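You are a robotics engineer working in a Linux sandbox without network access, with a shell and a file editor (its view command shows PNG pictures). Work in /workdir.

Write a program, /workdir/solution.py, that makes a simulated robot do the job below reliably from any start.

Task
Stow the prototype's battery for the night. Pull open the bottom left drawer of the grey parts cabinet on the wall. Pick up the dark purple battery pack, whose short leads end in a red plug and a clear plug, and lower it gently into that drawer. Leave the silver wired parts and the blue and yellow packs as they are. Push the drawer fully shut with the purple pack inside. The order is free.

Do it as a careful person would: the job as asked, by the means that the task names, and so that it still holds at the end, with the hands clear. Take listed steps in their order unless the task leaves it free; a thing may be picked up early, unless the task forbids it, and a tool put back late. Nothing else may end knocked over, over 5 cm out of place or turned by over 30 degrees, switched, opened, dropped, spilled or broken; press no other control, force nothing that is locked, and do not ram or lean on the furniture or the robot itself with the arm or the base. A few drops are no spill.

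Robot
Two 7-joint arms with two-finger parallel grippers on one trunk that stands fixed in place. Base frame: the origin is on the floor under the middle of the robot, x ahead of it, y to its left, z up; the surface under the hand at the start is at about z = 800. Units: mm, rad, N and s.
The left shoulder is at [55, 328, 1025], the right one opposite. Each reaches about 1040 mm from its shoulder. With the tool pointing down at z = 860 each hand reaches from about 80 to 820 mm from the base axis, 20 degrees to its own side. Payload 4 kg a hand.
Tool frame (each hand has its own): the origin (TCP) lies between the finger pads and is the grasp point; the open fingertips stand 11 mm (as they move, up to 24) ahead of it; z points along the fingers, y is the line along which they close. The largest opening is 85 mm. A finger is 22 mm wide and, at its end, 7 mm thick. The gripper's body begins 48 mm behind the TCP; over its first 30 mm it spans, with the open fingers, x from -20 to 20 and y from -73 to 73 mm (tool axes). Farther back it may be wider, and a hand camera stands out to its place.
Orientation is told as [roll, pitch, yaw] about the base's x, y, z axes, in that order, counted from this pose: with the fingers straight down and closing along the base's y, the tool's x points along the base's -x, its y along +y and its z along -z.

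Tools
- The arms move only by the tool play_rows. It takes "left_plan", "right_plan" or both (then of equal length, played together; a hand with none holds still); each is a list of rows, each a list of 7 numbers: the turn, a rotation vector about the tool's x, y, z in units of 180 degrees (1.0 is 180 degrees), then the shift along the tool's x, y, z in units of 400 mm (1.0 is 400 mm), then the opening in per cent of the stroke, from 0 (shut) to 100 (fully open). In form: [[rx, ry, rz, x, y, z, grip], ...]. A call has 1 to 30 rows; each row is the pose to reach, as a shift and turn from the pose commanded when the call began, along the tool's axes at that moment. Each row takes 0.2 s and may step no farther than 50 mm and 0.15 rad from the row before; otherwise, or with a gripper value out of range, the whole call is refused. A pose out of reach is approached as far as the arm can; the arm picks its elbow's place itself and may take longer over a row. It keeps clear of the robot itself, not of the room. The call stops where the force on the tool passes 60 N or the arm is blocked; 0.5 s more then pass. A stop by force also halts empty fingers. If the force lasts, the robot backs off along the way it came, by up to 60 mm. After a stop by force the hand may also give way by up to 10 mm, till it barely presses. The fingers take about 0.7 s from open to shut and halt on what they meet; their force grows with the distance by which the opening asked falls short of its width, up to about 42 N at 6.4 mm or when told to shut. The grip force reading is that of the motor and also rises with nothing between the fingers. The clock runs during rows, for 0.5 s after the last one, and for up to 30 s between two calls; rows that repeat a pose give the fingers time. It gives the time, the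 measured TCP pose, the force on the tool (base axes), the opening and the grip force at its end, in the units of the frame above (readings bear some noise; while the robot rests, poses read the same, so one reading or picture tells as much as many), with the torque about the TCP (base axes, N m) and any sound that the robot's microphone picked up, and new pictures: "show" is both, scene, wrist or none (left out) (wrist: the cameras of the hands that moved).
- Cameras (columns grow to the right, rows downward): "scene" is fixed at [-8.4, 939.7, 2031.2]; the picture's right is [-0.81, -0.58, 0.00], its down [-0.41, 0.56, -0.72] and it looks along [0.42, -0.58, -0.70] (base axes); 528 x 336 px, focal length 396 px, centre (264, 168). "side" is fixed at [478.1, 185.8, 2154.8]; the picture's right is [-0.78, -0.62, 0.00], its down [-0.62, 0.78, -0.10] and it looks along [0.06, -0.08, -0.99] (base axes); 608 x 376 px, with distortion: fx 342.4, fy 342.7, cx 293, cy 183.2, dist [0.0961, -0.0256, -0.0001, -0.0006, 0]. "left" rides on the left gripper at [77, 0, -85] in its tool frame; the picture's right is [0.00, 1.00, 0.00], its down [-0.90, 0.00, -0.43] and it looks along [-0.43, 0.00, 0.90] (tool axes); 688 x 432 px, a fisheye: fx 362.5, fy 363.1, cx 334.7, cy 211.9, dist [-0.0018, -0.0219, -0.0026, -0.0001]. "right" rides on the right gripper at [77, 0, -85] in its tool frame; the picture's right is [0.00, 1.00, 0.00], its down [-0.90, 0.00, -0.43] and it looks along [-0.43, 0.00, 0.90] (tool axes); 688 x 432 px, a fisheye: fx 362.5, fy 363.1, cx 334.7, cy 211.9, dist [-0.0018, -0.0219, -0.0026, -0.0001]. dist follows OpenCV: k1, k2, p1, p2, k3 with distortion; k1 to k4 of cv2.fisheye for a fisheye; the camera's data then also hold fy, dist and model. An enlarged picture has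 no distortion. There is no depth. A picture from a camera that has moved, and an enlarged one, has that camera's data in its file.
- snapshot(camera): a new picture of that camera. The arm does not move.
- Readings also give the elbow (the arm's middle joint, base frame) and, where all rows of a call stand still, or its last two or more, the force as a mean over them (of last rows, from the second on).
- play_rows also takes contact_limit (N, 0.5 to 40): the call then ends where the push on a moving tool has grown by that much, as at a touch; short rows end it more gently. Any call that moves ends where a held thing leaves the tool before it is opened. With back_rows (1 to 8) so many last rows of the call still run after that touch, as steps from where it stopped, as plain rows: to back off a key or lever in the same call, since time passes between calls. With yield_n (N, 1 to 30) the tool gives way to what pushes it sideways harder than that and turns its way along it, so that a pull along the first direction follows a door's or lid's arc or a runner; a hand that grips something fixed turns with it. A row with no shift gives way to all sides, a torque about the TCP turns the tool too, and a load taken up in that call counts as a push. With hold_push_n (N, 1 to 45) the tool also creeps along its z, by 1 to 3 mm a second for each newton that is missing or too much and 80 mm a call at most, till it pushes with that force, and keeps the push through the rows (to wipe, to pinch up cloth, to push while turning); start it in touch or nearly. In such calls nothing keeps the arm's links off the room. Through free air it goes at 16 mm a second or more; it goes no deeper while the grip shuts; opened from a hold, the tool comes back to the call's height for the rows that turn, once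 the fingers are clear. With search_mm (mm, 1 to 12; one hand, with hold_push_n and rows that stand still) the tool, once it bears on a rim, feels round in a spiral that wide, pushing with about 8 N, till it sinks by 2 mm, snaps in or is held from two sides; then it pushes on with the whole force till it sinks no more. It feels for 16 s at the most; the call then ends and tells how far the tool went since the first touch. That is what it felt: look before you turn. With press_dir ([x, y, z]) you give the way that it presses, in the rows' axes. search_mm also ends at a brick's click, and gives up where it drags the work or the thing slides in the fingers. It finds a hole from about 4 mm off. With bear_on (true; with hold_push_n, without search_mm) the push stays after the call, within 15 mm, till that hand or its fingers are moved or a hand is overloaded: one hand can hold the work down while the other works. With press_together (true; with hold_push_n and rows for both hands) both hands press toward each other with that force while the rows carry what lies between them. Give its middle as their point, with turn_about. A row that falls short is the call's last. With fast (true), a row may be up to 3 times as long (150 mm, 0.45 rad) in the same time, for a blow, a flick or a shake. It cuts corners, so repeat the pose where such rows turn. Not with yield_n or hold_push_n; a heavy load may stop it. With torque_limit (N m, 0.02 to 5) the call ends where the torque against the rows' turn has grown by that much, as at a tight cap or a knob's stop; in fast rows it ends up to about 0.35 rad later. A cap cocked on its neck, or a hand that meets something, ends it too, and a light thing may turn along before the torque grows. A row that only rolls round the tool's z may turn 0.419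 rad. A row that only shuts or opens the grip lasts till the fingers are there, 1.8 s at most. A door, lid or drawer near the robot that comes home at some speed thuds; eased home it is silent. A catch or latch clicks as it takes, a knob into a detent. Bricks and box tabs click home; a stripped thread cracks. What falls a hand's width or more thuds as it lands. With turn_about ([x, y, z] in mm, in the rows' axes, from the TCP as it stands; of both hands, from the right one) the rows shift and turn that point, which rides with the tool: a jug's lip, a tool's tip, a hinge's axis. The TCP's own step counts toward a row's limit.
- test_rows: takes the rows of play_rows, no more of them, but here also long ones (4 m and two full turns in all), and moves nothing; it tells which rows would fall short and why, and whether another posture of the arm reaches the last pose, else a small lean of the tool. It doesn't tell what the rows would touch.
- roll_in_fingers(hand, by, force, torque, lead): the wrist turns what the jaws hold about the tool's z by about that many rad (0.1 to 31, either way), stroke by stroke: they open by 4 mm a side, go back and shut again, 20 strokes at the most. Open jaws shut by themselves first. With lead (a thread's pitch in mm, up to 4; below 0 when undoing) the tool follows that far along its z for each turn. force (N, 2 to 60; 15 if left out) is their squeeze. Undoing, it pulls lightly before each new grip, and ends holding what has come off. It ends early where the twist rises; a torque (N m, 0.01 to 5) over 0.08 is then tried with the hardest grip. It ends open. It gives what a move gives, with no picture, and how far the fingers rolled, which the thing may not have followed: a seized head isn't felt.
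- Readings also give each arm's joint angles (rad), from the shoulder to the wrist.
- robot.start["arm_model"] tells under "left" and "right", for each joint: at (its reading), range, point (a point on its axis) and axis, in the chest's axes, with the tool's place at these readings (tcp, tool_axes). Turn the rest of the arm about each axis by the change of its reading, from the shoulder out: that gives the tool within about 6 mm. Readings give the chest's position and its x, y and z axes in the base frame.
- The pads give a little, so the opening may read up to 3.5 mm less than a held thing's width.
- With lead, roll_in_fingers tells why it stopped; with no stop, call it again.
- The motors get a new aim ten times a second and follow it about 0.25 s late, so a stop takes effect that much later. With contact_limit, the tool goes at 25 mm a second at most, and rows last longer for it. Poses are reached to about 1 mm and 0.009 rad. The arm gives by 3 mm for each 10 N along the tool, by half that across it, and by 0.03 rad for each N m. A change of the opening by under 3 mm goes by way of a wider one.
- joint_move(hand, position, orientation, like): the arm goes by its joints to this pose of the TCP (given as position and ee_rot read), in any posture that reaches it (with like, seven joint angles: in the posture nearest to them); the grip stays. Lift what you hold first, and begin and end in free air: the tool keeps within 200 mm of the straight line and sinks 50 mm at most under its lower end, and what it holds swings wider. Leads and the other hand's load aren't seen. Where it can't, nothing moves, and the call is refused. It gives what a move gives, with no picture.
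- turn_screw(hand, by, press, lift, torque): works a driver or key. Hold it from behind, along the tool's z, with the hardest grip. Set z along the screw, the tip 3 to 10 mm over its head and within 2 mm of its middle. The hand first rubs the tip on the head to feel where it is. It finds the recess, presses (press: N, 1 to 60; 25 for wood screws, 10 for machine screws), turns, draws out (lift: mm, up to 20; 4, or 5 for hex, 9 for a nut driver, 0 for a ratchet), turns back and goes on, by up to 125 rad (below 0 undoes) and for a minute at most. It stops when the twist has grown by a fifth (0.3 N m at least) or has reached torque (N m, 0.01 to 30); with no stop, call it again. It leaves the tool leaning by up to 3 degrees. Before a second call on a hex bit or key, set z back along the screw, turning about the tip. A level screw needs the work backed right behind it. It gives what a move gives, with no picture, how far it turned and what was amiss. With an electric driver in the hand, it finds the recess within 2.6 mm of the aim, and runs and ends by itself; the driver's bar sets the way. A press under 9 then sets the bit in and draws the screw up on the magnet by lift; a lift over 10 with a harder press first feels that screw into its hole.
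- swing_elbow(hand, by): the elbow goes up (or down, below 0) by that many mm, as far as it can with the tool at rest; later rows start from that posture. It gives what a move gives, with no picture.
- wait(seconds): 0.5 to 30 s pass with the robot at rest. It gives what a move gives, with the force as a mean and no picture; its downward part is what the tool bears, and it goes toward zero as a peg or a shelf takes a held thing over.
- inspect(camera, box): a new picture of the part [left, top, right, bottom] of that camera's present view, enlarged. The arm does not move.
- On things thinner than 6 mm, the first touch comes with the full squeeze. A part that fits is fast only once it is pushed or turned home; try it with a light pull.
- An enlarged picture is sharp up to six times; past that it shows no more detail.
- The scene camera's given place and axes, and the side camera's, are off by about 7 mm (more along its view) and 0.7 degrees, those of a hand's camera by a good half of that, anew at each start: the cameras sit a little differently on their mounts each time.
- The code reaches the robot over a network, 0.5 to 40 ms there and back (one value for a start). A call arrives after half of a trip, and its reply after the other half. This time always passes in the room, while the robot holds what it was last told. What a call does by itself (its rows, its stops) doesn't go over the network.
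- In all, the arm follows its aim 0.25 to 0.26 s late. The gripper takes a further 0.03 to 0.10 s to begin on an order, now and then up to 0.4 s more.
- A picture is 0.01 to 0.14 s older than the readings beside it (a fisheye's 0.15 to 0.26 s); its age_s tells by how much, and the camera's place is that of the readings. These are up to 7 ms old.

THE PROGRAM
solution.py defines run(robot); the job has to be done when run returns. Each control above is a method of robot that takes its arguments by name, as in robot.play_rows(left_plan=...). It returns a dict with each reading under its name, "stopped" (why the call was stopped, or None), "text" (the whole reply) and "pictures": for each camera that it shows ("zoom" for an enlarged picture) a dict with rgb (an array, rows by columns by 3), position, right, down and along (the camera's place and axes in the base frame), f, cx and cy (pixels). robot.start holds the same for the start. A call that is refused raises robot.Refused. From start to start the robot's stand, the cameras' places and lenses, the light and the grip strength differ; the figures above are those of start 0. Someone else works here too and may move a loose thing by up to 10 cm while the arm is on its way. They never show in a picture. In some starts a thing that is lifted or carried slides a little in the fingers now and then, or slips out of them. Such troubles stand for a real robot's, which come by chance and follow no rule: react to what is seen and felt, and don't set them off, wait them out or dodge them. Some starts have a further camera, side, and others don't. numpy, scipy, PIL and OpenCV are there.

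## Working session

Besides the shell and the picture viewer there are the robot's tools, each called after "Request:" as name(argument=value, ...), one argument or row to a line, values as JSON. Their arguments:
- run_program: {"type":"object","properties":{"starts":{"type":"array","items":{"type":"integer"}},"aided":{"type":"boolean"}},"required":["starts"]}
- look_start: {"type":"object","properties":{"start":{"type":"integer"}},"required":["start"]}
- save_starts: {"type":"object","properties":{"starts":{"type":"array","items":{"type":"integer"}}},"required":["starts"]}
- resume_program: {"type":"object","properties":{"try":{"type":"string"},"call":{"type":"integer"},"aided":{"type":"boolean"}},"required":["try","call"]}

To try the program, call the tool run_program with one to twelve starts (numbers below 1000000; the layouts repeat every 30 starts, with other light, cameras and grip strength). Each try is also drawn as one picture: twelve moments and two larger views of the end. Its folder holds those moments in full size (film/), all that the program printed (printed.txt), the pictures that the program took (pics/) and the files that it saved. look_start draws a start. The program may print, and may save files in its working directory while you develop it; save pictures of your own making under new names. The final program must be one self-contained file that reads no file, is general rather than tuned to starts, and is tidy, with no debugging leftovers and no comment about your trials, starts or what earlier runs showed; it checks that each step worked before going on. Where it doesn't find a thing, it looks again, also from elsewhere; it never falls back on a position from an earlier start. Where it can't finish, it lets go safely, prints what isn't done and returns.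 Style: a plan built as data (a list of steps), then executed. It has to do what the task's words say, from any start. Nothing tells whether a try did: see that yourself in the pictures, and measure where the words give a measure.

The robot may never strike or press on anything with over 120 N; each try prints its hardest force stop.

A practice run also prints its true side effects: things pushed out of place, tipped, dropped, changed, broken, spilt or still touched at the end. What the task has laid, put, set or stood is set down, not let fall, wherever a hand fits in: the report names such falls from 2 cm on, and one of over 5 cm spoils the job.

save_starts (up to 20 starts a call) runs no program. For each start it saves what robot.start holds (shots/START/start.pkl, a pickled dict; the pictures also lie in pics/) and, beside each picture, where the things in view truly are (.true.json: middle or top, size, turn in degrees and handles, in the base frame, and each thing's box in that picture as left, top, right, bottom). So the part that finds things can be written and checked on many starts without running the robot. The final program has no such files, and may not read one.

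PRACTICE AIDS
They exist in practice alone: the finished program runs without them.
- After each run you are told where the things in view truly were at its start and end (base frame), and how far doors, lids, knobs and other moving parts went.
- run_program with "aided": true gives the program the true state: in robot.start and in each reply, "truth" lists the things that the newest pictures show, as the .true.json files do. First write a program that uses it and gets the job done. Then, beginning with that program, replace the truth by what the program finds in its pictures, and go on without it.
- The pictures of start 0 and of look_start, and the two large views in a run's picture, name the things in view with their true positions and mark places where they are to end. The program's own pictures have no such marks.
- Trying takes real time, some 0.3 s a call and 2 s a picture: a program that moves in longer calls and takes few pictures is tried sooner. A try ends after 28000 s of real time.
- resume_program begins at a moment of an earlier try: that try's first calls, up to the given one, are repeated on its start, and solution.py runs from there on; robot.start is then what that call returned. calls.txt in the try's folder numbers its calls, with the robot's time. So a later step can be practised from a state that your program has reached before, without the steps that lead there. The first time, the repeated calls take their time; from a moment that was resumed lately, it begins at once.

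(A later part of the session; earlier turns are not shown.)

```bash
cd /workdir && cat src/a_base.py
```

```text
"""Stow the purple battery pack in the bottom left drawer of the parts cabinet.

The right hand pinches the drawer's tab, pulls the drawer out, steadies it and pushes it home.
The left hand moves the pack. Only the pack's ends are free on the prototype, and the gripper is
too wide to reach the drawer's floor with a flat pack, so the pack is first stood on its narrow
side on a clear patch of the bench and gripped anew. With its plugs it is longer than the
drawer's opening, so it goes in nose first.

Lengths are in mm and angles in degrees unless said otherwise; places are in the base frame.
"""
from dataclasses import dataclass, replace
from functools import cached_property
from typing import Callable, Optional

import cv2
import numpy as np
from scipy import ndimage, optimize, stats
from scipy.spatial.transform import Rotation

X, Y, UP = np.eye(3)
BENCH_Z = 800.0
FREE_AIR_Z = BENCH_Z + 230      # joint moves sag, so they begin and end at least this high

# The pack.
PACK_LENGTH, PACK_WIDTH, PACK_THICKNESS = 63.0, 28.0, 16.0
CLEAR_PLUG_REACH = 83.0         # from the pack's middle to the tip of the clear plug
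LOOP_TILT = 17.0                # lying front up on the bench, it is propped up by its cable loop
GOOD_MATCH = 0.12               # the least face_match that counts as seeing the pack

# A drawer, measured from the middle of its front at the height of its tab.
DRAWER_TRAVEL = 125.0
DRAWER_WALL = 3.0
DRAWER_INSIDE = (145.0, 83.0)
DRAWER_FLOOR, DRAWER_RIM = -32.0, 26.0
LABEL_SIZE = (64.0, 18.0)
TAB_DEPTH, TAB_ABOVE_LABEL = 16.0, 18.0

# The hand.
STROKE = 85.0
FINGER_HALF_WIDTH = 11.0
TOOL_DOWN = np.diag([-1.0, 1.0, -1.0])
HAND_CORNERS = np.array([[x, side * y, z] for side in (1, -1) for x, y, z in (
    (11, 50, 24), (-11, 50, 24), (20, 73, -48), (-20, 73, -48), (88, 25, -84), (98, 25, -105),
    (-54, 25, -83), (45, 45, -300), (-45, 45, -300))], float)


class StepFailed(Exception):
    """A step of the plan did not do what it should."""


# ---------------------------------------------------------------------------- geometry

def unit(v):
    return np.asarray(v, float) / np.linalg.norm(v)


def level(v):
    """The horizontal direction of a vector."""
    return unit([v[0], v[1], 0.0])


def turn(axis, degrees):
    return Rotation.from_rotvec(unit(axis) * np.radians(degrees)).as_matrix()


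def heading(degrees):
    return turn(UP, degrees) @ X


def tool_axes(fingers, camera_side):
    """Tool axes whose z runs along `fingers`, with the camera towards `camera_side`."""
    z = unit(fingers)
    y = unit(np.cross(z, camera_side))
    return np.column_stack([np.cross(y, z), y, z])


def leaning(toward, lean, camera_above=True):
    """Tool axes with the fingers turned from straight down by `lean` to a level direction."""
    fingers = toward * np.sin(np.radians(lean)) - UP * np.cos(np.radians(lean))
    return tool_axes(fingers, toward if camera_above else -toward)


def angle_between(a, b):
    """The angle between two sets of axes."""
    return np.degrees(Rotation.from_matrix(a.T @ b).magnitude())


def raised(pose, by):
    return pose[0] + by * UP, pose[1]


def in_stages(poses, most=35.0):
    """The poses, with others put between them so that no turn exceeds `most`."""
    stages = [poses[0]]
    for (p0, r0), (p1, r1) in zip(poses, poses[1:]):
        spin, count = Rotation.from_matrix(r0.T @ r1).as_rotvec(), int(angle_between(r0, r1) / most) + 1
        stages += [(p0 + (p1 - p0) * k / count, r0 @ Rotation.from_rotvec(spin * k / count).as_matrix())
                   for k in range(1, count + 1)]
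    return stages


def tip_lead(width):
    """How far the fingertips stand ahead of the TCP; they swing forward as they shut."""
    return np.interp(width, [0, 28, 45, 63, 85], [24, 24, 22, 18, 11])


def grid(*ranges):
    """All combinations of the given values, one to a row."""
    return np.stack(np.meshgrid(*ranges, indexing="ij"), -1).reshape(-1, len(ranges))


def ramp(values, zero, one):
    """Scales values to run from 0 to 1 between two limits."""
    return np.clip((values - zero) / (one - zero), 0, 1)


def climb(score, start, spans, points=7, rounds=4):
    """Maximises score(rows of parameters) on ever finer grids. Returns the row and its score."""
    best, offsets = np.array(start, float), grid(*[np.linspace(-s, s, points) for s in spans])
    for _ in range(rounds):
        scores = score(best + offsets)
        best, offsets = best + offsets[scores.argmax()], offsets * 2.4 / (points - 1)
    return best, scores.max()


# ---------------------------------------------------------------------------- pictures

class View:
    """A picture with its camera; `shift` corrects the camera's given place."""

    def __init__(self, picture, shift):
        self.rgb = np.asarray(picture["rgb"], np.float32)
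        self.position = np.asarray(picture["position"], float) + shift
        self.axes = np.column_stack([picture[k] for k in ("right", "down", "along")])
        self.focal = np.array([picture["f"], picture.get("fy", picture["f"])])
        self.centre = np.array([picture["cx"], picture["cy"]])
        self.fisheye = picture["dist"] if picture.get("model") == "fisheye" else None

    def project(self, points):
        local = (np.asarray(points) - self.position) @ self.axes
        if self.fisheye is None:
            scale = 1 / np.maximum(local[..., 2], 1e-3)
        else:
            radius = np.hypot(local[..., 0], local[..., 1]) + 1e-9
            angle = np.arctan2(radius, local[..., 2])
            scale = angle * np.polyval([*self.fisheye[::-1], 1], angle ** 2) / radius
        return self.centre + self.focal * local[..., :2] * scale[..., None]

    def sample(self, image, points, outside=0.0):
        """The values of a map made from this picture, at a 2-D array of places."""
        pixels = self.project(points).astype(np.float32)
        return cv2.remap(image, pixels[..., 0], pixels[..., 1], cv2.INTER_LINEAR,
                         borderValue=(outside,) * 4)

    @cached_property
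    def shade(self):
        """Brightness on a log scale, on which contrasts do not depend on the light."""
        return np.log(cv2.GaussianBlur(self.rgb.mean(2), (0, 0), 0.7) + 15)

    @cached_property
    def balanced(self):
        """The picture with its colour cast taken out; white surfaces read about 1."""
        pixels = self.rgb[::4, ::4].reshape(-1, 3)
        pixels = pixels[pixels.max(1) < 250]
        white = np.median(pixels[pixels.sum(1) >= np.median(pixels.sum(1))], 0)
        return cv2.GaussianBlur(self.rgb, (0, 0), 1.0) / white

    @cached_property
    def colours(self):
        """How dark purple, how pale and how red each pixel is, from 0 to 1."""
        red, green, blue = np.log(self.balanced + 0.015).transpose(2, 0, 1)
        light = self.balanced.mean(2)
        purple = ramp(np.minimum(red - green, blue - red + 0.06), 0.05, 0.16)
        return np.dstack([purple * ramp(light, 0.55, 0.35), ramp(light, 0.2, 0.45),
                          ramp(red - np.maximum(green, blue), 0.5, 0.9)])


# ---------------------------------------------------------------------------- arms

class Kinematics:
    """One arm's joints, used to choose postures that keep well inside their ranges."""

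    def __init__(self, start, name):
        model = start["arm_model"][name]
        chest, origin = np.array(start["chest axes"]).T, np.array(start["chest position"])
        self.zero = np.array(model["at"])
        self.low, self.high = np.array(model["range"]).T
        self.points = np.array(model["point"]) @ chest.T + origin
        self.axes = np.array([unit(chest @ axis) for axis in model["axis"]])
        self.tcp = chest @ model["tcp"] + origin
        self.tool = Rotation.from_matrix(chest @ np.array(model["tool_axes"]).T).as_matrix()
        self.shoulder = self.points[1]

    def forward(self, q):
        """For rows of joint angles: the TCPs, tool axes, joint places and joint axes."""
        rot, shift = np.tile(np.eye(3), (len(q), 1, 1)), np.zeros((len(q), 3))
        points, axes = [], []
        for point, axis, angle in zip(self.points, self.axes, (q - self.zero).T):
            points.append(rot @ point + shift)
            axes.append(rot @ axis)
            rot = rot @ Rotation.from_rotvec(np.outer(angle, axis)).as_matrix()
            shift = points[-1] - rot @ point
        return rot @ self.tcp + shift, rot @ self.tool, np.stack(points, 1), np.stack(axes, 1)

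    def inverse(self, pos, rot, q, rounds=50, keep_swing=False):
        """Moves rows of joint angles to a pose; also tells which of them got there."""
        margin = np.array([0.2, 0.2, 0.2, 0.1, 0.2, 0.1, 0.2])
        for _ in range(rounds):
            tcp, tool, points, axes = self.forward(q)
            error = np.hstack([(pos - tcp) / 300,
                               Rotation.from_matrix(rot @ tool.transpose(0, 2, 1)).as_rotvec()])
            jac = np.concatenate([np.cross(axes, tcp[:, None] - points) / 300, axes], 2)
            jac[:, 2] *= not keep_swing
            gram = jac.transpose(0, 2, 1) @ jac + 0.003 * np.eye(6)
            step = (jac @ np.linalg.solve(gram, error[..., None]))[..., 0]
            step /= np.maximum(1, np.abs(step).max(1, keepdims=True) / 0.4)
            q = np.clip(q + step, self.low + margin, self.high - margin)
        return q, np.linalg.norm(error, axis=1) < 0.004

    def posture(self, now, poses):
        """Elbow-up joint angles at the first pose from which the others follow, or None."""
        pos, rot = poses[0]
        out = level(pos - 300 * rot[:, 2] - self.shoulder)
        facing = np.arctan2(out[1], out[0]) * self.axes[0, 2]
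        seeds = grid([facing], [0.6], [-1, -0.5, 0, 0.5, 1], [1.5], [-1.2, 1.2], [-1, 1], [-2, 0, 2])
        first, good = self.inverse(pos, rot, seeds, keep_swing=True)
        first = q = first[good & (np.abs(first[:, 0] - facing) < 1.5)]
        strain = np.zeros(len(q))
        for pos, rot in in_stages(poses):
            if len(q) == 0:
                return None
            q, good = self.inverse(pos, rot, q, rounds=20)
            elbow_sag = np.maximum(0, self.shoulder[2] + 230 - self.forward(q)[2][:, 3, 2])
            near_limit = np.maximum(0, np.abs(q[:, ::2]) - 2.2).sum(1)
            strain = np.maximum(strain, elbow_sag / 25 + 5 * near_limit)
            first, q, strain = first[good], q[good], strain[good]
        if len(q) == 0:
            return None
        cost = strain + 1.5 * np.abs(first[:, 2]) + 0.5 * np.linalg.norm(first - now, axis=1)
        return first[np.argmin(cost + np.array([self.detour(now, f) for f in first]) / 100)]

    def detour(self, q0, q1):
        """How far the TCP strays from the straight line as the joints go from q0 to q1."""
        share = np.linspace(0, 1, 9)[:, None]
        tcp = self.forward(q0 + share * (q1 - q0))[0]
        return np.linalg.norm(tcp - (tcp[0] + share * (tcp[-1] - tcp[0])), axis=1).max()


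class Hand:
    """One arm with its gripper and camera."""

    def __init__(self, robot, name):
        self.robot, self.name = robot, name
        self.kinematics = Kinematics(robot.start, name)
        self.asked_width = STROKE
        self._read(robot.start)
        self.home = self.pos, leaning(X, 20)
        self.lens = robot.start["pictures"][name]
        given = View(self.lens, 0)
        self.camera_place = self.rot.T @ (given.position - self.pos)
        self.camera_axes = self.rot.T @ given.axes
        self.camera_error = np.zeros(3)

    def _read(self, reply):
        self.pos = np.array(reply[self.name + "_position"], float)
        self.rot = Rotation.from_euler("xyz", reply[self.name + "_ee_rot"]).as_matrix() @ TOOL_DOWN
        self.joints = np.array(reply[self.name + "_joint angles"], float)
        self.width = reply[self.name + "_gripper_width"]
        self.force = np.array(reply[self.name + "_ft_force"], float)

    def _row(self, pos, rot):
        spin = Rotation.from_matrix(self.rot.T @ rot).as_rotvec()
        return np.concatenate([spin / np.pi, self.rot.T @ (pos - self.pos) / 400])

    def _plan(self, rows):
        grip = 100 * self.asked_width / STROKE
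        return {self.name + "_plan": [[float(v) for v in (*row, grip)] for row in rows]}

    def _play(self, rows, **options):
        reply = self.robot.play_rows(**self._plan(rows), **options)
        self._read(reply)
        return reply["stopped"]

    def move(self, pos, rot=None, step=35.0, **options):
        """Goes in a straight line, `step` a row. Returns why it was stopped, if it was."""
        rot = self.rot if rot is None else rot
        while True:
            whole = self._row(pos, rot)
            count = int(max(np.linalg.norm(pos - self.pos) / step,
                            angle_between(rot, self.rot) / 6.5)) + 1
            rows = [whole * k / count for k in range(1, min(count, 28) + 1)]
            before = self.pos, self.rot
            stopped = self._play(rows + rows[-1:] * 2, **options)
            if stopped or count <= 28:
                return stopped
            if np.linalg.norm(before[0] - self.pos) + angle_between(before[1], self.rot) < 5:
                return "at the end of its reach"

    def reach(self, pos, rot=None, step=35.0, within=5.0, **options):
        """A straight move that has to arrive."""
        rot = self.rot if rot is None else rot
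        for _ in range(3):
            stopped = self.move(pos, rot, step, **options)
            if stopped:
                raise StepFailed(f"the {self.name} hand was {stopped.split(';')[0]}")
            miss, twist = np.linalg.norm(pos - self.pos), angle_between(rot, self.rot)
            if miss < within and twist < within:
                return
        if miss > within + 3 or twist > within + 2:
            raise StepFailed(f"the {self.name} hand cannot reach {np.round(pos)}")

    def can_reach(self, poses):
        return self.kinematics.posture(self.joints, poses) is not None

    def can_follow(self, poses):
        """Whether straight moves lead through the poses from the arm's present posture."""
        rows = [self._row(*pose) for pose in in_stages([(self.pos, self.rot), *poses], 60)[1:]]
        return "every row is in reach" in self.robot.test_rows(**self._plan(rows))["text"]

    def go(self, poses, step=35.0, straight=False):
        """Goes through free air to the first pose, in a posture that suits the others too.

        The elbow wanders on long straight moves, so those are made only when asked for."""
        pos, rot = poses[0]
        near = np.linalg.norm(pos - self.pos) < 150 and angle_between(rot, self.rot) < 50
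        if not ((near or straight) and self.can_follow(poses)):
            try:
                self._change_posture(poses)
            except self.robot.Refused:
                if not self.can_follow(poses):
                    self._change_posture([self.home])
                    self._change_posture(poses)
        self.reach(pos, rot, step)

    def _change_posture(self, poses):
        pos, rot = poses[0]
        if pos[2] < FREE_AIR_Z:
            pos = np.array([pos[0], pos[1], FREE_AIR_Z])
            rot = tool_axes(rot[:, 2] - UP, rot[:, 0])
        for ahead in (poses, poses[:2]):
            posture = self.kinematics.posture(self.joints, [(pos, rot), *ahead])
            if posture is not None:
                break
        else:
            raise StepFailed(f"the {self.name} hand has no posture for {np.round(poses[0][0])}")
        self.rise(FREE_AIR_Z)
        self._joint_move(pos, rot, posture, splits=2)

    def _joint_move(self, pos, rot, posture, splits):
        """A joint move; one that strays far from the straight line or is refused goes in halves."""
        if splits == 0 or self.kinematics.detour(self.joints, posture) < 90:
            orientation = Rotation.from_matrix(rot @ TOOL_DOWN.T).as_euler("xyz")
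            try:
                reply = self.robot.joint_move(hand=self.name, position=pos.tolist(),
                                              orientation=orientation.tolist(), like=posture.tolist())
            except self.robot.Refused:
                if splits == 0:
                    raise
            else:
                self._read(reply)
                if reply["stopped"]:
                    raise StepFailed(f"the {self.name} hand was {reply['stopped'].split(';')[0]}")
                return
        halfway = (self.joints + posture)[None] / 2
        middle = (self.pos + pos) / 2, self.kinematics.forward(halfway)[1][0]
        self._joint_move(*middle, self.kinematics.inverse(*middle, halfway)[0][0], splits - 1)
        self._joint_move(pos, rot, posture, splits - 1)

    def rise(self, height):
        """Goes straight up to a height, if it is lower, and turns more upright as it does."""
        if self.pos[2] < height - 5:
            upright = tool_axes(self.rot[:, 2] - UP * (height - self.pos[2]) / 200, self.rot[:, 0])
            self.move(np.array([*self.pos[:2], height]), upright)

    def set_fingers(self, width):
        self.asked_width = float(np.clip(width, 0, STROKE))
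        self._play([np.zeros(6)] * 4)

    def camera_pose(self, place, rot):
        """The tool pose that puts the camera at a place."""
        return place - rot @ (self.camera_place + self.camera_error), rot

    def look(self):
        picture = self.robot.snapshot(camera=self.name)["pictures"][self.name]
        return View(picture, self.rot @ self.camera_error)

    def zoom(self, point, radius):
        """An enlarged picture of a ball around a point."""
        wide = View({**self.lens, "position": self.pos + self.rot @ self.camera_place,
                     **dict(zip(("right", "down", "along"), (self.rot @ self.camera_axes).T))},
                    self.rot @ self.camera_error)
        size = np.array(wide.rgb.shape[1::-1])
        half = min(wide.focal[0] * np.arctan2(radius, np.linalg.norm(point - wide.position)),
                   size.min() / 2 - 1)
        middle = np.clip(wide.project(point), half, size - half)
        box = [int(v) for v in (*(middle - half), *(middle + half))]
        picture = self.robot.inspect(camera=self.name, box=box)["pictures"]["zoom"]
        return View(picture, self.rot @ self.camera_error)
```

```bash
cd /workdir && cat src/b_sight.py
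```

```text
# ---------------------------------------------------------------------------- finding things

def outline_contrast(views, points, bright_side, gap):
    """For each row of outline points, how clearly the pictures show that outline (up to 1)."""
    steps = [view.sample(view.shade, points + gap * bright_side, np.nan)
             - view.sample(view.shade, points - gap * bright_side, np.nan) for view in views]
    return np.nan_to_num(np.tanh(np.array(steps) / 0.8)).mean((0, 2))


def camera_offset(hand, view):
    """How far a hand camera sits from its given place, judged by the open finger pads."""
    edges = [(grid(np.linspace(-6, 6, 7), [43.1], [11]), [0, 0, 1]),
             (grid([-11], [43.1], np.linspace(-22, 4, 12)), [-1, 0, 0]),
             (grid([9.8], np.linspace(44, 48.5, 6), [9.6]), [0.6, 0, 0.8])]
    points = np.vstack([p * [1, side, 1] for p, _ in edges for side in (1, -1)])
    outward = np.vstack([np.tile(n, (2 * len(p), 1)) for p, n in edges]) @ hand.rot.T

    def score(gap):
        return lambda shifts: outline_contrast(
            [view], hand.pos + (points - shifts[:, None]) @ hand.rot.T, outward, gap)

    rough, _ = climb(score(1.5), np.zeros(3), [11] * 3, points=23, rounds=1)
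    return climb(score(0.7), rough, [2] * 3, points=9, rounds=3)


def rectangle(length, width):
    """Points round a rectangle in a plane, each with the direction into the rectangle."""
    along, across = np.linspace(-0.45, 0.45, 12), np.linspace(-0.35, 0.35, 6)
    sides = [(grid(along, [s / 2]), [0, -s]) for s in (1, -1)]
    sides += [(grid([s / 2], across), [-s, 0]) for s in (1, -1)]
    return (np.vstack([p for p, _ in sides]) * [length, width],
            np.vstack([np.tile(n, (len(p), 1)) for p, n in sides]))


def find_labels(views):
    """The places of the drawer labels on the wall ahead, from two or more pictures."""
    cell = 3.0
    wall = grid([0], np.arange(-600, 600, cell), np.arange(900, 1500, cell)).reshape(400, 200, 3)
    across, up = np.meshgrid(np.arange(-42, 43, cell), np.arange(-15, 31, cell), indexing="ij")
    label = (abs(across) < LABEL_SIZE[0] / 2) & (abs(up) < LABEL_SIZE[1] / 2)
    lettering = (abs(across) < 26) & (abs(up) < 4)
    tab = (abs(across) < 28) & (abs(up - TAB_ABOVE_LABEL) < 2)
    front = cv2.GaussianBlur(np.float32(label - 0.6 * lettering + 0.8 * tab), (0, 0), 0.6)
    ends = front - front.mean(0)    # long level edges do not match this

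    def likeness(x):
        shades = [view.sample(view.shade, wall + x * X) for view in views]
        return np.maximum(0, np.min([cv2.matchTemplate(shade, template, cv2.TM_CCOEFF_NORMED) * gain
                                     for shade in shades for template, gain in ((front, 1), (ends, 1.6))], 0))

    depths = views[0].position[0] + np.geomspace(280, 700, 80)
    volume = np.array([likeness(x) for x in depths])
    volume[np.abs(depths - depths[(volume ** 6).sum((1, 2)).argmax()]) > 50] = 0
    peaks = np.argwhere((volume == ndimage.maximum_filter(volume, (41, 21, 17))) & (volume > 0.5))
    places = np.array([wall[j, k] + [depths[i], -across.min(), -up.min()] for i, j, k in peaks])
    places = places.reshape(-1, 3)
    apart = np.abs(places[:, None] - places)
    in_line = ((apart[..., 1:].min(2) < 10) & (np.linalg.norm(apart, axis=2) < 130)).sum(1) - 1
    return places[in_line >= 1]


def fit_label(views, guess, axes, reach):
    """The middle of the drawer label near a guess, and how clearly it shows.

    `axes` has the directions into the cabinet, to the left and up as its columns."""
    points, inward = (p @ axes[:, 1:].T for p in rectangle(*LABEL_SIZE))

    def score(gap):
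        return lambda shifts: outline_contrast(
            views, guess + (shifts @ axes.T)[:, None] + points, inward, gap)

    rough, _ = climb(score(1.8), np.zeros(3), reach, points=13, rounds=1)
    shift, contrast = climb(score(0.8), rough, [3, 2, 2])
    return guess + axes @ shift, contrast


def fit_tab_height(views, label, axes):
    """How far above its label a drawer's pale tab is."""
    heights = np.arange(10, 30, 0.2)
    edge = label + grid([-TAB_DEPTH], np.linspace(-20, 20, 9), [0]) @ axes.T
    edge = edge + heights[:, None, None] * UP
    return heights[np.argmax(sum(outline_contrast(views, edge + 1.5 * side, -side, 0.8)
                                 for side in (UP, -UP)))]


@dataclass(frozen=True)
class Face:
    """A side of the pack that can lie uppermost."""
    name: str
    width: float
    height: float                   # of the pack as it then lies
    label: tuple = (0.0, 0.0, 0.0)  # its middle towards the red plug, its length and its width

    def template(self, u, v):
        """Weights for the three colours at places along and across the face, and an offset."""
        def within(middle, length, width):
            return ramp(np.maximum(abs(u - middle) - length / 2, abs(v) - width / 2), 0.5, -0.5)

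        face = within(0, PACK_LENGTH - 2.8, self.width - 2.4)    # its edges are rounded
        label = within(*self.label) * (self.label[1] > 0)
        body, margin = face - label, within(0, PACK_LENGTH + 8, self.width + 8) - face
        weights = np.dstack([body - 0.5 * (label + margin), 0.4 * (label - body), 0.7 * body])
        return weights, -(0.25 * body + 0.1 * label).sum()


FRONT = Face("front", PACK_WIDTH, PACK_THICKNESS, (17.2, 19.5, 22.0))
BACK = Face("back", PACK_WIDTH, PACK_THICKNESS)
SPINE = Face("spine", PACK_THICKNESS, PACK_WIDTH, (0.0, 40.2, 7.2))
BELLY = Face("belly", PACK_THICKNESS, PACK_WIDTH)


@dataclass
class Pack:
    """Where the pack is. Its axes run towards the red plug, to the left and out of `face`."""
    middle: np.ndarray
    axes: np.ndarray
    face: Face

    @property
    def nose(self):
        return self.axes[:, 0]

    @property
    def top(self):
        return self.middle + self.axes[:, 2] * self.face.height / 2

    @property
    def tilt(self):
        return np.degrees(np.arccos(min(self.axes[2, 2], 1)))

    @property
    def bottom_z(self):
        return self.middle[2] - self.face.height / 2


def plane(middle, half, cell):
    """A level square of places; the first index runs along x and the second along y."""
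    steps = np.arange(-half, half + cell / 2, cell)
    return middle + grid(steps, steps, [0]).reshape(len(steps), len(steps), 3)


def seen_colours(views, points):
    return np.mean([view.sample(view.colours, points) for view in views], 0)


def purple_spots(views, count=3):
    """Places where wide pictures of the bench show a purple patch of about the pack's size."""
    cell, heights = 4.0, BENCH_Z + np.arange(16, 120, 20)
    area = plane(np.array([550.0, 300.0, 0.0]), 700, cell)
    volume = []
    for z in heights:
        maps = [view.sample(view.colours, area + z * UP)[..., 0] for view in views]
        maps = np.sort([cv2.GaussianBlur(m, (0, 0), 10 / cell)
                        - 3 * cv2.GaussianBlur(m, (0, 0), 45 / cell) for m in maps], 0)
        volume.append(maps[-2:].mean(0))
    best, layer = np.max(volume, 0), np.argmax(volume, 0)
    peaks = np.argwhere((best == ndimage.maximum_filter(best, 35)) & (best > 0.02))
    peaks = sorted(map(tuple, peaks), key=lambda p: -best[p])[:count]
    return [area[p] + heights[layer[p]] * UP for p in peaks]


def label_contrast(views, face, tops, axes, gap):
    """For rows of places of a face, how clearly the pictures show its label's outline."""
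    points, inward = (p @ axes[:, :2].T for p in rectangle(*face.label[1:]))
    return outline_contrast(views, tops[:, None] + face.label[0] * axes[:, 0] + points, inward, gap)


def colour_match(views, face, top, axes):
    """How well the pictures' colours fit a face of the pack at that pose (up to about 1)."""
    u, v = np.meshgrid(np.arange(-36, 36.1), np.arange(-19, 19.1), indexing="ij")
    weights, offset = face.template(u, v)
    colours = seen_colours(views, top + u[..., None] * axes[:, 0] + v[..., None] * axes[:, 1])
    return ((weights * colours).sum() + offset) / 1000


def face_match(views, face, top, axes):
    """The colour match, plus the label's outline, which shows even under a sheen."""
    outline = label_contrast(views, face, top[None], axes, 0.8)[0] if face.label[1] else 0
    return colour_match(views, face, top, axes) + 0.3 * outline


def refine_face(views, face, top, axes, free):
    """Fits a face's pose; `free` picks among its three shifts and three turns."""
    def pose(values):
        change = np.zeros(6)
        change[list(free)] = values
        spin = Rotation.from_rotvec(np.radians(change[3:])).as_matrix()
        return top + change[:3], axes @ spin, 0.0003 * (change[3:5] ** 2).sum() ** 0.9

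    def cost(values):
        place, rot, tilt_penalty = pose(values)
        return tilt_penalty - face_match(views, face, place, rot)

    simplex = np.vstack([np.zeros(len(free)), 3 * np.eye(len(free))])
    fit = optimize.minimize(cost, simplex[0], method="Nelder-Mead",
                            options={"initial_simplex": simplex, "xatol": 0.1, "fatol": 1e-3})
    return (*pose(fit.x)[:2], -fit.fun)


def red_plug_area(views, pack):
    """How much solid red, in mm², lies ahead of the pack where its red plug belongs."""
    places = grid(np.arange(38, 85.0), np.arange(-35, 35.0), [0]).reshape(47, 70, 3)
    places = pack.middle + places @ pack.axes.T
    return np.median([cv2.morphologyEx(view.sample(view.colours, places)[..., 2], cv2.MORPH_OPEN,
                                       np.ones((3, 3))).sum() for view in views])


def fit_pack(views, guess):
    """The pack near a guess, from close pictures taken at several places, or None."""
    cell = 1.5
    area = plane(guess, 90, cell)
    heights = np.arange(max(BENCH_Z + 10 - guess[2], -45), 46, 2.0)
    maps = [np.array([view.sample(view.colours, area[::2, ::2] + z * UP)[..., 0] for view in views])
            for z in heights]
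    agreement = [(m.sum(0) ** 2).sum() / (1 + (m ** 2).sum()) for m in maps]
    area = area + heights[np.argmax(agreement)] * UP
    colours = seen_colours(views, area)

    fits, window = [], plane(np.zeros(3), 42, cell)
    for face in (FRONT, BACK, SPINE, BELLY):
        trials = []
        for yaw in range(0, 360 if face is FRONT else 180, 6):
            axes = turn(UP, yaw)
            weights, offset = face.template(window @ axes[:, 0], window @ axes[:, 1])
            match = offset + sum(cv2.filter2D(colours[..., k], -1, weights[..., k],
                                              borderType=cv2.BORDER_CONSTANT) for k in range(3))
            trials.append((match.max(), area.reshape(-1, 3)[match.argmax()], axes))
        _, top, axes = max(trials, key=lambda trial: trial[0])
        rolls = (0, -LOOP_TILT) if face is FRONT else (0,)
        fits += [(face, *refine_face(views, face, top, axes @ turn(X, roll), range(6))) for roll in rolls]
    face, top, axes, match = max(fits, key=lambda fit: fit[3])
    if match < GOOD_MATCH or colour_match(views, face, top, axes) < GOOD_MATCH / 3:
        return None
    if axes[2, 2] > np.cos(np.radians(7)):
        axes = np.column_stack([level(axes[:, 0]), np.cross(UP, level(axes[:, 0])), UP])
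    top[2] = max(top[2], BENCH_Z + face.height)
    ways = [axes] if face is FRONT else [axes, axes * [-1, -1, 1]]
    packs = [Pack(top - axes[:, 2] * face.height / 2, way, face) for way in ways]
    return max(packs, key=lambda pack: red_plug_area(views, pack))


class BenchMap:
    """How far each place on the bench is from the nearest thing, edge or unseen part."""
    CELL = 5.0

    def __init__(self, views):
        self.places = plane(np.array([500.0, 350.0, BENCH_Z]), 550, self.CELL)
        bare = np.zeros(self.places.shape[:2], bool)
        for view in views:
            rough = cv2.morphologyEx(view.shade, cv2.MORPH_GRADIENT, np.ones((7, 7))) > 0.22
            plain = ~rough & (view.balanced.min(2) > 0.35)
            bare |= view.sample(np.float32(plain), self.places) > 0.9
        self.room = ndimage.distance_transform_edt(np.pad(bare, 1))[1:-1, 1:-1] * self.CELL

    def room_at(self, place):
        index = np.round((place[:2] - self.places[0, 0, :2]) / self.CELL).astype(int)
        return self.room[tuple(np.clip(index, 0, len(self.room) - 1))]

    def clear_spots(self, near, count=6):
        """Roomy places some way apart, those closest to `near` first."""
        merit = 2 * np.minimum(self.room, 150) - np.linalg.norm(self.places - near, axis=2) / 2
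        merit[self.room < 90] = -np.inf
        spots = []
        while len(spots) < count and merit.max() > -np.inf:
            spots.append(self.places.reshape(-1, 3)[merit.argmax()])
            merit[np.linalg.norm(self.places - spots[-1], axis=2) < 90] = -np.inf
        return spots


def slide_in_hand(view, pack):
    """How far a held pack's long label is from where it should be, and how clearly it shows."""
    def score(gap):
        return lambda slides: label_contrast(
            [view], SPINE, pack.top + slides @ pack.axes.T, pack.axes, gap)

    rough, _ = climb(score(1.2), np.zeros(3), [18, 3, 12], points=13, rounds=1)
    slide, contrast = climb(score(0.4), rough, [3, 0.8, 3])
    return pack.axes @ (slide * [1, 0, 1]), contrast
```

```bash
cd /workdir && cat src/c_job.py
```

```text
# ---------------------------------------------------------------------------- the drawer and the grips

@dataclass
class Drawer:
    """The middle of the shut drawer's front at its tab's height; axes run in, left and up."""
    front: np.ndarray
    axes: np.ndarray
    out: float = 0.0

    @property
    def inward(self):
        return self.axes[:, 0]

    def at(self, inward, left=0.0, up=0.0):
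        """A place counted from the front as it now stands."""
        return self.front + self.axes @ [inward - self.out, left, up]

    def local(self, places):
        return (places - self.at(0)) @ self.axes

    def is_over(self, place, margin=0.0):
        """Whether a place is above the drawer's floor, or within a margin round it."""
        inward, left, up = self.local(place)
        return (DRAWER_WALL - margin < inward < DRAWER_WALL + DRAWER_INSIDE[0] + margin
                and abs(left) < DRAWER_INSIDE[1] / 2 + margin and up > DRAWER_FLOOR)

    def holds(self, pack):
        """Whether the pack lies on the drawer's floor, all of it well below the rim."""
        corners = pack.middle + grid(*[[-s / 2, s / 2] for s in (
            PACK_LENGTH, pack.face.width, pack.face.height)]) @ pack.axes.T
        return self.is_over(pack.middle) and self.local(corners)[:, 2].max() < DRAWER_RIM - 12

    def fouls(self, pose):
        """Whether a hand at that pose would touch the cabinet or the wall."""
        inward, left, up = ((pose[0] + HAND_CORNERS @ pose[1].T - self.front) @ self.axes).T
        cabinet = (inward > -TAB_DEPTH - 10) & (up > DRAWER_FLOOR - 25) & (left < 70)
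        return bool(np.any(cabinet | (inward > DRAWER_INSIDE[0] - 50)))


@dataclass(frozen=True, eq=False)
class Grip:
    """A way to hold the pack: the tool's pose in the pack's axes and the fingers' openings."""
    name: str
    pos: np.ndarray
    rot: np.ndarray
    width: float
    opening: float

    @classmethod
    def with_tips(cls, name, tips, rot, width, opening):
        return cls(name, tips - tip_lead(width) * rot[:, 2], rot, width, opening)

    def pose(self, middle, axes):
        return middle + axes @ self.pos, axes @ self.rot

    def approach(self, pack):
        """The poses above the pack, just short of it and round it."""
        pos, rot = self.pose(pack.middle, pack.axes)
        near = pos - 20 * rot[:, 2] + 22 * UP, rot
        return [raised(near, 75), near, (pos, rot)]


def loop_side(face):
    """The side on which a flat pack has its cable loop; its leads leave on the other side."""
    return Y if face is BACK else -Y


def end_grip(face):
    """By the ends, from the loop's side, leaning so that the hand can roll the pack upright."""
    tips = loop_side(face) + (face.height / 2 - 6) * UP
    return Grip.with_tips("ends", tips, leaning(-loop_side(face), 48), PACK_LENGTH, STROKE)


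def top_grip(face, toward):
    """By the sides from above, which needs the least room."""
    tips = (face.height / 2 - 10) * UP
    return Grip.with_tips("top", tips, leaning(toward, 12), face.width, face.width + 26)


def stowing_grip(face):
    """By the sides from behind, high up, so that the pack hangs well below the gripper."""
    rot = leaning(X, 59)
    lowest_corner = -8 * X + (face.height / 2 - min(12, face.height - 7)) * UP
    tips = lowest_corner + FINGER_HALF_WIDTH * rot[:, 0]
    return Grip.with_tips("stowing", tips, rot, face.width, face.width + 29)


# ---------------------------------------------------------------------------- the job

class Job:
    """What is known so far, and the steps of the plan."""

    WALL_VIEWPOINTS = ([430, -60, 1100], [380, -280, 1200], [380, 100, 1250])
    BENCH_VIEWPOINTS = (([430, 300, 1200], [430, 580, 1200], [620, 580, 1200], [600, 300, 1200]),
                        ([620, 60, 1250], [430, 40, 1250]),
                        ([430, 820, 1200], [600, 720, 1150], [720, 450, 1150]))
    HEADINGS = (-125, 130, -105, -145, 110, 150, -90, 90, -60, 60, 0)

    def __init__(self, robot):
        self.left, self.right = Hand(robot, "left"), Hand(robot, "right")
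        self.drawer: Optional[Drawer] = None
        self.shut_pose = None           # the right hand's pose on the shut drawer's tab
        self.bench: Optional[BenchMap] = None
        self.pack: Optional[Pack] = None
        self.pack_seen_twice = False    # in the same place, by two looks in a row
        self.expected: Optional[Pack] = None
        self.grip: Optional[Grip] = None
        self.refused_grips = []
        self.tries_at_standing = 0

    # ---- what holds at present

    def holds_tab(self):
        return self.shut_pose is not None and self.right.asked_width == 0 and 1 < self.right.width < 6

    def holds_pack(self):
        return self.grip is not None and abs(self.left.width - self.grip.width) < 4

    def drawer_is_open(self):
        return self.holds_tab() and self.drawer.out > DRAWER_TRAVEL - 4

    def pack_is_stowed(self):
        return self.pack is not None and self.grip is None and self.drawer.holds(self.pack)

    def pack_is_ready(self):
        """Whether the pack can be taken to the drawer from where it stands."""
        pack = self.pack
        return self.pack_is_stowed() or (
            (pack.face.height == PACK_WIDTH or self.tries_at_standing >= 3) and pack.tilt < 25
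            and abs(pack.bottom_z - BENCH_Z) < 8 and self.bench.room_at(pack.middle) > 50
            and self.feasible(stowing_grip(pack.face).approach(pack)))

    def feasible(self, poses):
        return not any(map(self.drawer.fouls, poses)) and self.left.can_reach(poses)

    # ---- the cameras

    def check_cameras(self, attempt):
        for hand in (self.left, self.right):
            if attempt:
                hand.reach(hand.pos + [-40, 0, -30], turn(UP, 25) @ hand.rot)
            hand.camera_error = np.zeros(3)
            hand.camera_error, contrast = camera_offset(hand, hand.look())
            if contrast < 0.3:
                raise StepFailed(f"the {hand.name} camera does not show its fingertips clearly")

    # ---- the drawer

    def find_drawer(self, attempt):
        hand, rot = self.right, leaning(X, 65, camera_above=False)
        poses = [hand.camera_pose(self.WALL_VIEWPOINTS[attempt % 3] + side * Y, rot) for side in (-70, 30)]
        hand.go(poses)
        views = [hand.look()]
        hand.reach(*poses[1])
        views.append(hand.look())
        labels = find_labels(views)
        if len(labels) < 6:
            raise StepFailed("no cabinet is in view")
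        labels = np.array([fit_label(views, label, np.eye(3), [14, 6, 6])[0] for label in labels])
        axes = turn(UP, -np.degrees(np.arctan(stats.theilslopes(labels[:, 0], labels[:, 1])[0])))
        bottom_row = labels[labels[:, 2] < labels[:, 2].min() + 30]
        label = bottom_row[bottom_row[:, 1].argmax()]
        gaps = np.abs(labels[:, None] - labels)[..., 1:].reshape(-1, 2)
        pitch = [np.median(gap[(gap > 40) & (gap < 130)]) for gap in gaps.T]

        for _ in range(3):
            views = self.look_at_label(label, axes)
            label, contrast = fit_label(views, label, axes, [15, 12, 12])
            if contrast < 0.28:
                raise StepFailed("the drawer's label does not show from close by")
            further = [fit_label(views, label + step, axes, [3, 5, 5])
                       for step in (pitch[0] * axes[:, 1], -pitch[1] * UP)]
            further, further_contrast = max(further, key=lambda fit: fit[1])
            if further_contrast < 0.6 * contrast:
                self.drawer = Drawer(label + fit_tab_height(views, label, axes) * UP, axes)
                return
            label = further
        raise StepFailed("the cabinet's bottom left corner is not in view")

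    def look_at_label(self, label, axes):
        """Two close pictures of a drawer's front, taken by the right hand."""
        hand, rot = self.right, axes @ tool_axes(heading(-10), -Y)
        poses = [hand.camera_pose(label + axes @ [-210, left, TAB_ABOVE_LABEL], rot) for left in (-100, 0)]
        pinch = self.tab_pose(Drawer(label + TAB_ABOVE_LABEL * UP, axes))
        if np.linalg.norm(hand.pos - poses[0][0]) > 150:
            hand.go([(poses[0][0] - 100 * axes[:, 0], rot), *poses, pinch,
                     (pinch[0] - DRAWER_TRAVEL * axes[:, 0], pinch[1])])
        views = []
        for pose in poses:
            hand.reach(*pose)
            views.append(hand.zoom(label + 30 * axes[:, 1], 130))
        return views

    @staticmethod
    def tab_pose(drawer):
        """The pose that pinches the tab from the right, which leaves the left hand room."""
        rot = drawer.axes @ tool_axes(heading(45), -Y)
        return drawer.at(-FINGER_HALF_WIDTH * np.sqrt(0.5), -6) - tip_lead(0) * rot[:, 2], rot

    def pinch_tab(self):
        """Feels for the shut drawer's front with the fingertips and closes them on its tab."""
        hand, drawer = self.right, self.drawer
        pos, rot = self.tab_pose(drawer)
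        hand.asked_width = 25
        if np.linalg.norm(hand.pos - pos) > 150:
            hand.go([(pos - 210 * drawer.inward, rot), (pos, rot)])
        hand.reach(pos - 28 * drawer.inward, rot, within=1.5)
        touched = hand.move(pos + 10 * drawer.inward, rot, step=3, contact_limit=3)
        depth = (hand.pos - pos) @ drawer.inward
        if not touched or abs(depth) > 7:
            raise StepFailed("the drawer's front was not felt where it was seen")
        drawer.front = drawer.front + depth * drawer.inward
        hand.reach(hand.pos - 2.5 * drawer.inward, rot, within=1.5)
        hand.set_fingers(0)
        self.shut_pose = hand.pos, hand.rot
        if not self.holds_tab():
            raise StepFailed("the fingers missed the drawer's tab")

    def slide_drawer(self, out, step, limit):
        """Slides the held drawer along its runner until it is that far out or meets a stop."""
        hand, drawer = self.right, self.drawer
        stopped = hand.move(hand.pos - (out - drawer.out) * drawer.inward, step=step,
                            contact_limit=limit, yield_n=3)
        drawer.out = (self.shut_pose[0] - hand.pos) @ drawer.inward
        return stopped

    def open_drawer(self, _):
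        hand, drawer = self.right, self.drawer
        if not self.holds_tab():
            self.pinch_tab()
        self.slide_drawer(DRAWER_TRAVEL - 15, step=8, limit=12)
        stopped = self.slide_drawer(DRAWER_TRAVEL + 8, step=3, limit=5)
        if not (stopped and self.drawer_is_open()):
            raise StepFailed(f"the drawer came out by {drawer.out:.0f} mm and did not meet its stop")
        inward = level(self.shut_pose[0] - hand.pos)
        drawer.axes = np.column_stack([inward, np.cross(UP, inward), UP])

    def shut_drawer(self, _):
        if not self.holds_tab():
            self.pinch_tab()
        self.slide_drawer(12, step=8, limit=6)
        stopped = self.slide_drawer(-6, step=2, limit=6)
        if not stopped or self.drawer.out > 1.5:
            raise StepFailed(f"the drawer is still {self.drawer.out:.1f} mm open")
        self.drawer.out = 0.0
        self.release_tab()

    def release_tab(self):
        hand = self.right
        if hand.asked_width < STROKE:
            hand.set_fingers(25)
            hand.move(hand.pos - 40 * self.drawer.inward, step=10)
            hand.asked_width = STROKE
            hand.move(hand.pos - 60 * self.drawer.inward)

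    def check_shut(self, _):
        """Compares the drawer's front with that of the one above it."""
        drawer = self.drawer
        label = drawer.at(0, 0, -TAB_ABOVE_LABEL)
        views = self.look_at_label(label, drawer.axes)
        label, contrast = fit_label(views, label, drawer.axes, [15, 6, 6])
        if contrast < 0.28 or drawer.local(label)[0] < -5:
            raise StepFailed("the drawer does not look shut")

    # ---- finding the pack

    def look_closely(self, guess, toward=None):
        """Measures the pack from three places above a guess; None if it is not there."""
        hand = self.left
        toward = level(guess - hand.kinematics.shoulder) if toward is None else level(toward)
        for back, swing in grid([0, 70, 140], [0, 35, -35, 70, -70, 110, -110, 180]):
            rot = leaning(turn(UP, swing) @ toward, 25)
            above = guess + 235 * UP - back * self.drawer.inward
            poses = [hand.camera_pose(above + side * rot[:, 1] + 25 * level(rot[:, 0]), rot)
                     for side in (-65, 0, 65)]
            if self.feasible(poses):
                break
        else:
            return None
        hand.asked_width = STROKE
        hand.go(poses)
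        return fit_pack(self.pictures_from(poses, guess), guess)

    def pictures_from(self, poses, point):
        views = []
        for pose in poses:
            if np.linalg.norm(pose[0] - self.left.pos) > 5:
                self.left.reach(*pose)
            views.append(self.left.zoom(point, 115))
        return views

    def measure(self, guess, toward=None):
        """Looks closely, and once more from right above if the pack is off to one side."""
        pack = self.look_closely(guess, toward)
        if pack is not None and np.linalg.norm(pack.middle - guess) > 45:
            pack = self.look_closely(pack.middle, toward)
        return pack

    def look_into_drawer(self):
        hand, drawer = self.left, self.drawer
        rot, middle = leaning(drawer.inward, 41), drawer.at(80, 0, -10)
        poses = [hand.camera_pose(drawer.at(15, left, 215), rot) for left in (-35, 10, 55)]
        hand.asked_width = STROKE
        if np.linalg.norm(hand.pos - poses[0][0]) > 150:
            hand.go([(drawer.at(-130, 195, 110), rot), *poses])
        pack = fit_pack(self.pictures_from(poses, middle), middle)
        hand.reach(drawer.at(-130, 195, 110), rot)
        return pack

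    def search_bench(self):
        hand, rot, views, tried = self.left, leaning(X, 25), [], []
        hand.asked_width = STROKE
        for viewpoints in self.BENCH_VIEWPOINTS:
            hand.rise(FREE_AIR_Z)
            for viewpoint in viewpoints:
                hand.go([hand.camera_pose(np.array(viewpoint, float), rot)])
                views.append(hand.look())
            self.bench = self.bench or BenchMap(views)
            for spot in purple_spots(views):
                if all(np.linalg.norm(spot - other) > 50 for other in tried):
                    tried.append(spot)
                    pack = self.measure(spot)
                    if pack is not None:
                        return pack
        return None

    def find_pack(self, _):
        """Looks where the pack should be, then in the drawer, then all over the bench."""
        last, expected, pack = self.pack, self.expected, None
        if expected is not None and not self.under_open_drawer(expected.middle):
            pack = self.measure(expected.middle, expected.nose if expected.face is SPINE else None)
        if pack is None and self.drawer_is_open():
            pack = self.look_into_drawer()
            if pack is None:
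                self.shut_drawer(0)
                self.send_home(self.right)
        pack = pack or self.search_bench()
        self.pack = self.expected = pack
        if pack is None:
            raise StepFailed("the purple pack is nowhere in view")
        self.pack_seen_twice = last is not None and np.linalg.norm(pack.middle - last.middle) < 4
        if not self.pack_seen_twice:
            self.refused_grips = []

    def under_open_drawer(self, place):
        inward, left, _ = self.drawer.local(place)
        return self.holds_tab() and inward > -280 and left < 220

    # ---- handling the pack

    def take(self, grip, then):
        """Grips the pack after a last look at it and lifts it. `then` are the poses to follow."""
        hand, pack = self.left, self.pack
        above, near, _ = grip.approach(pack)
        hand.asked_width = grip.opening
        hand.go([above, near, *then])
        hand.reach(*near)
        view = hand.zoom(pack.top, 60)
        top, axes, match = refine_face([view], pack.face, pack.top, pack.axes, [0, 1, 5])
        if match > GOOD_MATCH and np.linalg.norm(top - pack.top) < 8 and angle_between(axes, pack.axes) < 8:
            pack = Pack(pack.middle + top - pack.top, axes, pack.face)
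        elif not self.pack_seen_twice:
            raise StepFailed("the pack is no longer where it was seen")

        self.refused_grips.append(grip.name)
        pos, rot = grip.pose(pack.middle, pack.axes)
        if hand.move(pos, rot, step=5, contact_limit=4) and np.linalg.norm(hand.pos - pos) > 3.5:
            raise StepFailed("the fingers met something on their way round the pack")
        self.grip = Grip(grip.name, pack.axes.T @ (hand.pos - pack.middle), pack.axes.T @ hand.rot,
                         grip.width, grip.opening)
        hand.set_fingers(0)
        if not self.holds_pack():
            raise StepFailed(f"the fingers closed to {hand.width:.0f} mm, not on the pack")
        self.refused_grips.pop()
        self.pack = pack
        self.carry(raised((hand.pos, hand.rot), max(45, BENCH_Z + 60 - pack.bottom_z)), step=10)

    def held_pack(self):
        axes = self.left.rot @ self.grip.rot.T
        return Pack(self.left.pos - axes @ self.grip.pos, axes, self.pack.face)

    def carry(self, *poses, step=25.0):
        """Carries the pack to the first pose; the others are to follow."""
        if len(poses) > 1:
            self.left.go(poses, step, straight=True)
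        else:
            self.left.reach(*poses[0], step)
        if not self.holds_pack():
            raise StepFailed("the pack slipped out of the fingers")

    def set_down(self, deepest):
        """Lowers the pack until it touches, lets go and leaves upward."""
        hand = self.left
        if not hand.move(deepest, step=2, contact_limit=2.5) or not self.holds_pack():
            raise StepFailed("the pack did not come to rest on anything")
        self.let_go(self.grip.opening)

    def let_go(self, opening):
        hand = self.left
        hand.set_fingers(opening)
        self.grip = None
        hand.move(hand.pos - 20 * hand.rot[:, 2] + 25 * UP, step=12)

    def plan_transfer(self):
        """A grip, and the pack as that grip can set it down on the way to being ready."""
        pack = self.pack
        flat = pack.face.height == PACK_THICKNESS
        grips = [top_grip(pack.face, X), top_grip(pack.face, -X)]
        grips = [end_grip(pack.face), *grips] if flat else [*grips, end_grip(pack.face)]
        spots = self.bench.clear_spots(np.array([*self.left.home[0][:2], BENCH_Z]))
        for grip in sorted(grips, key=lambda grip: self.refused_grips.count(grip.name)):
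            if not self.feasible(grip.approach(pack)):
                continue
            rolls = flat and grip.name == "ends"
            roll = turn(X, 90 * loop_side(pack.face)[1]) if rolls else np.eye(3)
            face = SPINE if rolls else pack.face
            next_grip = end_grip(face) if flat and not rolls else stowing_grip(face)
            for spot in spots:
                middle = spot + face.height / 2 * UP
                for yaw in self.HEADINGS:
                    target = Pack(middle, turn(UP, yaw), face)
                    down = grip.pose(middle, target.axes @ roll)
                    if (all(self.feasible(next_grip.approach(Pack(middle, turn(UP, yaw + off), face)))
                            for off in (-12, 12))
                            and self.feasible([*grip.approach(pack)[::-1], raised(down, 50), down])):
                        return grip, target, roll
        raise StepFailed("the left hand has no way to move the pack to a clear patch")

    def stand_pack(self, _):
        grip, target, roll = self.plan_transfer()
        down = grip.pose(target.middle, target.axes @ roll)
        self.take(grip, then=[raised(down, 50), down])
        down = self.grip.pose(target.middle, target.axes @ roll)
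        self.carry(raised(down, 50), down)
        self.carry(raised(down, 12))
        self.expected = target
        self.tries_at_standing += 1
        self.set_down(down[0] - 12 * UP)
        self.left.rise(BENCH_Z + 130)

    def check_ready(self, attempt):
        self.find_pack(attempt)
        if not (self.pack_is_ready() and self.drawer_is_open()):
            raise StepFailed("the pack does not stand ready to be taken to the open drawer")

    def stowing_pose(self, inward, up, left=0.0):
        """The left hand's pose for the pack's middle that far from where it is to be let go."""
        drawer, rot = self.drawer, leaning(turn(UP, -20) @ self.drawer.inward, 41)
        grip = self.grip or stowing_grip(self.pack.face)
        middle = drawer.at(DRAWER_WALL + CLEAR_PLUG_REACH - 1 + inward, left - 2,
                           DRAWER_FLOOR + self.pack.face.height / 2 + 9 + up)
        return middle + rot @ grip.rot.T @ grip.pos, rot

    def way_to_drawer(self):
        return [self.stowing_pose(-200, 95, 190), self.stowing_pose(-62, 90), self.stowing_pose(0, 0)]

    def pick_up_pack(self, _):
        self.take(stowing_grip(self.pack.face), then=self.way_to_drawer())

    def check_hold(self):
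        """Follows the pack if it has slid in the fingers."""
        hand, held = self.left, self.held_pack()
        if held.face is not SPINE:
            return
        slide, contrast = slide_in_hand(hand.zoom(held.top, 45), held)
        if contrast > 0.25 and np.linalg.norm(slide) > 5:
            self.grip = replace(self.grip, pos=self.grip.pos - held.axes.T @ slide)

    def lower_pack(self, _):
        hand = self.left
        self.carry(*self.way_to_drawer())
        self.carry(self.way_to_drawer()[1])
        self.check_hold()
        for inward, up in ((-45, 42), (-20, 30), (0, 24)):
            pose = self.stowing_pose(inward, up)
            for _ in range(3):
                if not hand.move(*pose, step=4, contact_limit=3) or not self.holds_pack():
                    break
            if np.linalg.norm(hand.pos - pose[0]) > 6 or not self.holds_pack():
                raise StepFailed("the pack met something on its way into the drawer")
        touched = hand.move(*self.stowing_pose(0, -12), step=2, contact_limit=2.5)
        if not touched or hand.pos[2] > self.stowing_pose(0, 18)[0][2] or not self.holds_pack():
            raise StepFailed("the pack did not get down to the drawer's floor")
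        self.expected = self.held_pack()
        hand.set_fingers(self.grip.width + 6)
        self.grip = self.pack = None
        hand.move(hand.pos + 45 * UP - 15 * self.drawer.inward, step=10)

    def check_stowed(self, _):
        self.pack = self.look_into_drawer()
        if not self.pack_is_stowed():
            raise StepFailed("the pack does not lie on the drawer's floor")

    # ---- ending

    def send_home(self, hand):
        """Backs away from the cabinet, then goes to where the hand began."""
        hand.asked_width = STROKE
        gap = (self.drawer.front - hand.pos) @ self.drawer.inward
        if gap < 200:
            hand.move(hand.pos - (230 - gap) * self.drawer.inward)
        hand.go([hand.home])

    def park_right_hand(self, _):
        self.send_home(self.right)

    def park_left_hand(self, _):
        self.send_home(self.left)

    def free_left_hand(self):
        """Leaves the left hand empty and in free air, with what it held set down."""
        hand = self.left
        near_cabinet = self.drawer is not None and self.under_open_drawer(hand.pos)
        if self.grip is not None and not self.holds_pack():
            lost = self.held_pack()
            self.expected = Pack(np.array([*lost.middle[:2], min(lost.middle[2], BENCH_Z + 30)]),
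                                 lost.axes, lost.face)
            self.grip = None
            hand.set_fingers(hand.width + 12)
        if near_cabinet and hand.pos[2] > self.drawer.at(0, 0, DRAWER_FLOOR)[2]:
            back = self.drawer.at(-130, 195, 110)
            hand.move(np.array([*(hand.pos - 30 * self.drawer.inward)[:2], back[2]]), step=10)
            hand.move(back)
        if self.grip is not None:
            pack = self.expected = self.pack
            down = self.grip.pose(pack.middle, pack.axes)
            if np.linalg.norm(hand.pos[:2] - down[0][:2]) > 10:
                self.carry(raised(down, 50), down)
            self.set_down(down[0] - 12 * UP)
        if hand.pos[2] < BENCH_Z + 125:
            hand.move(hand.pos + 30 * UP, step=12)
            hand.rise(max(hand.pos[2] + 50, BENCH_Z + 130))


# ---------------------------------------------------------------------------- the plan

@dataclass(frozen=True)
class Step:
    goal: str
    action: Callable                        # takes the job and how often the step has failed
    tries: int
    back_to: Optional[Callable] = None      # the action to go on with after a failure
    skip_if: Optional[Callable] = None


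PLAN = [
    Step("check the hand cameras", Job.check_cameras, 3),
    Step("find the bottom left drawer", Job.find_drawer, 4),
    Step("take the right hand back", Job.park_right_hand, 2),
    Step("find the purple pack", Job.find_pack, 3),
    Step("stand the pack on a clear patch", Job.stand_pack, 7, Job.find_pack, Job.pack_is_ready),
    Step("pull the drawer open", Job.open_drawer, 3, None, Job.drawer_is_open),
    Step("see how the pack stands", Job.check_ready, 6, Job.stand_pack, Job.pack_is_stowed),
    Step("pick the pack up", Job.pick_up_pack, 6, Job.find_pack, Job.pack_is_stowed),
    Step("lower the pack into the drawer", Job.lower_pack, 5, Job.find_pack, Job.pack_is_stowed),
    Step("see that the pack lies inside", Job.check_stowed, 3, Job.find_pack, Job.pack_is_stowed),
    Step("take the left hand clear", Job.park_left_hand, 2),
    Step("push the drawer shut", Job.shut_drawer, 3),
    Step("see that the drawer is shut", Job.check_shut, 2, Job.shut_drawer),
    Step("take the right hand clear", Job.park_right_hand, 2),
]


def attempt(robot, goal, action, *arguments):
    """Does an action and tells whether it worked; if it did not, prints why."""
    try:
        action(*arguments)
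        return True
    except (StepFailed, robot.Refused) as problem:
        print(f"Could not {goal}: {problem}.")
        return False


def run(robot):
    job, failures, index = Job(robot), [0] * len(PLAN), 0
    while index < len(PLAN):
        step = PLAN[index]
        if (step.skip_if and step.skip_if(job)) or attempt(robot, step.goal, step.action, job, failures[index]):
            index += 1
            continue
        failures[index] += 1
        free = any(attempt(robot, "free the left hand", job.free_left_hand) for _ in range(3))
        if not free or failures[index] >= step.tries:
            attempt(robot, "let go of the drawer", job.release_tab)
            print("Not done: " + "; ".join(step.goal for step in PLAN[index:]) + ".")
            return
        index = [other.action for other in PLAN].index(step.back_to or step.action)
    print("The purple pack is in the bottom left drawer, and the drawer is shut.")
```

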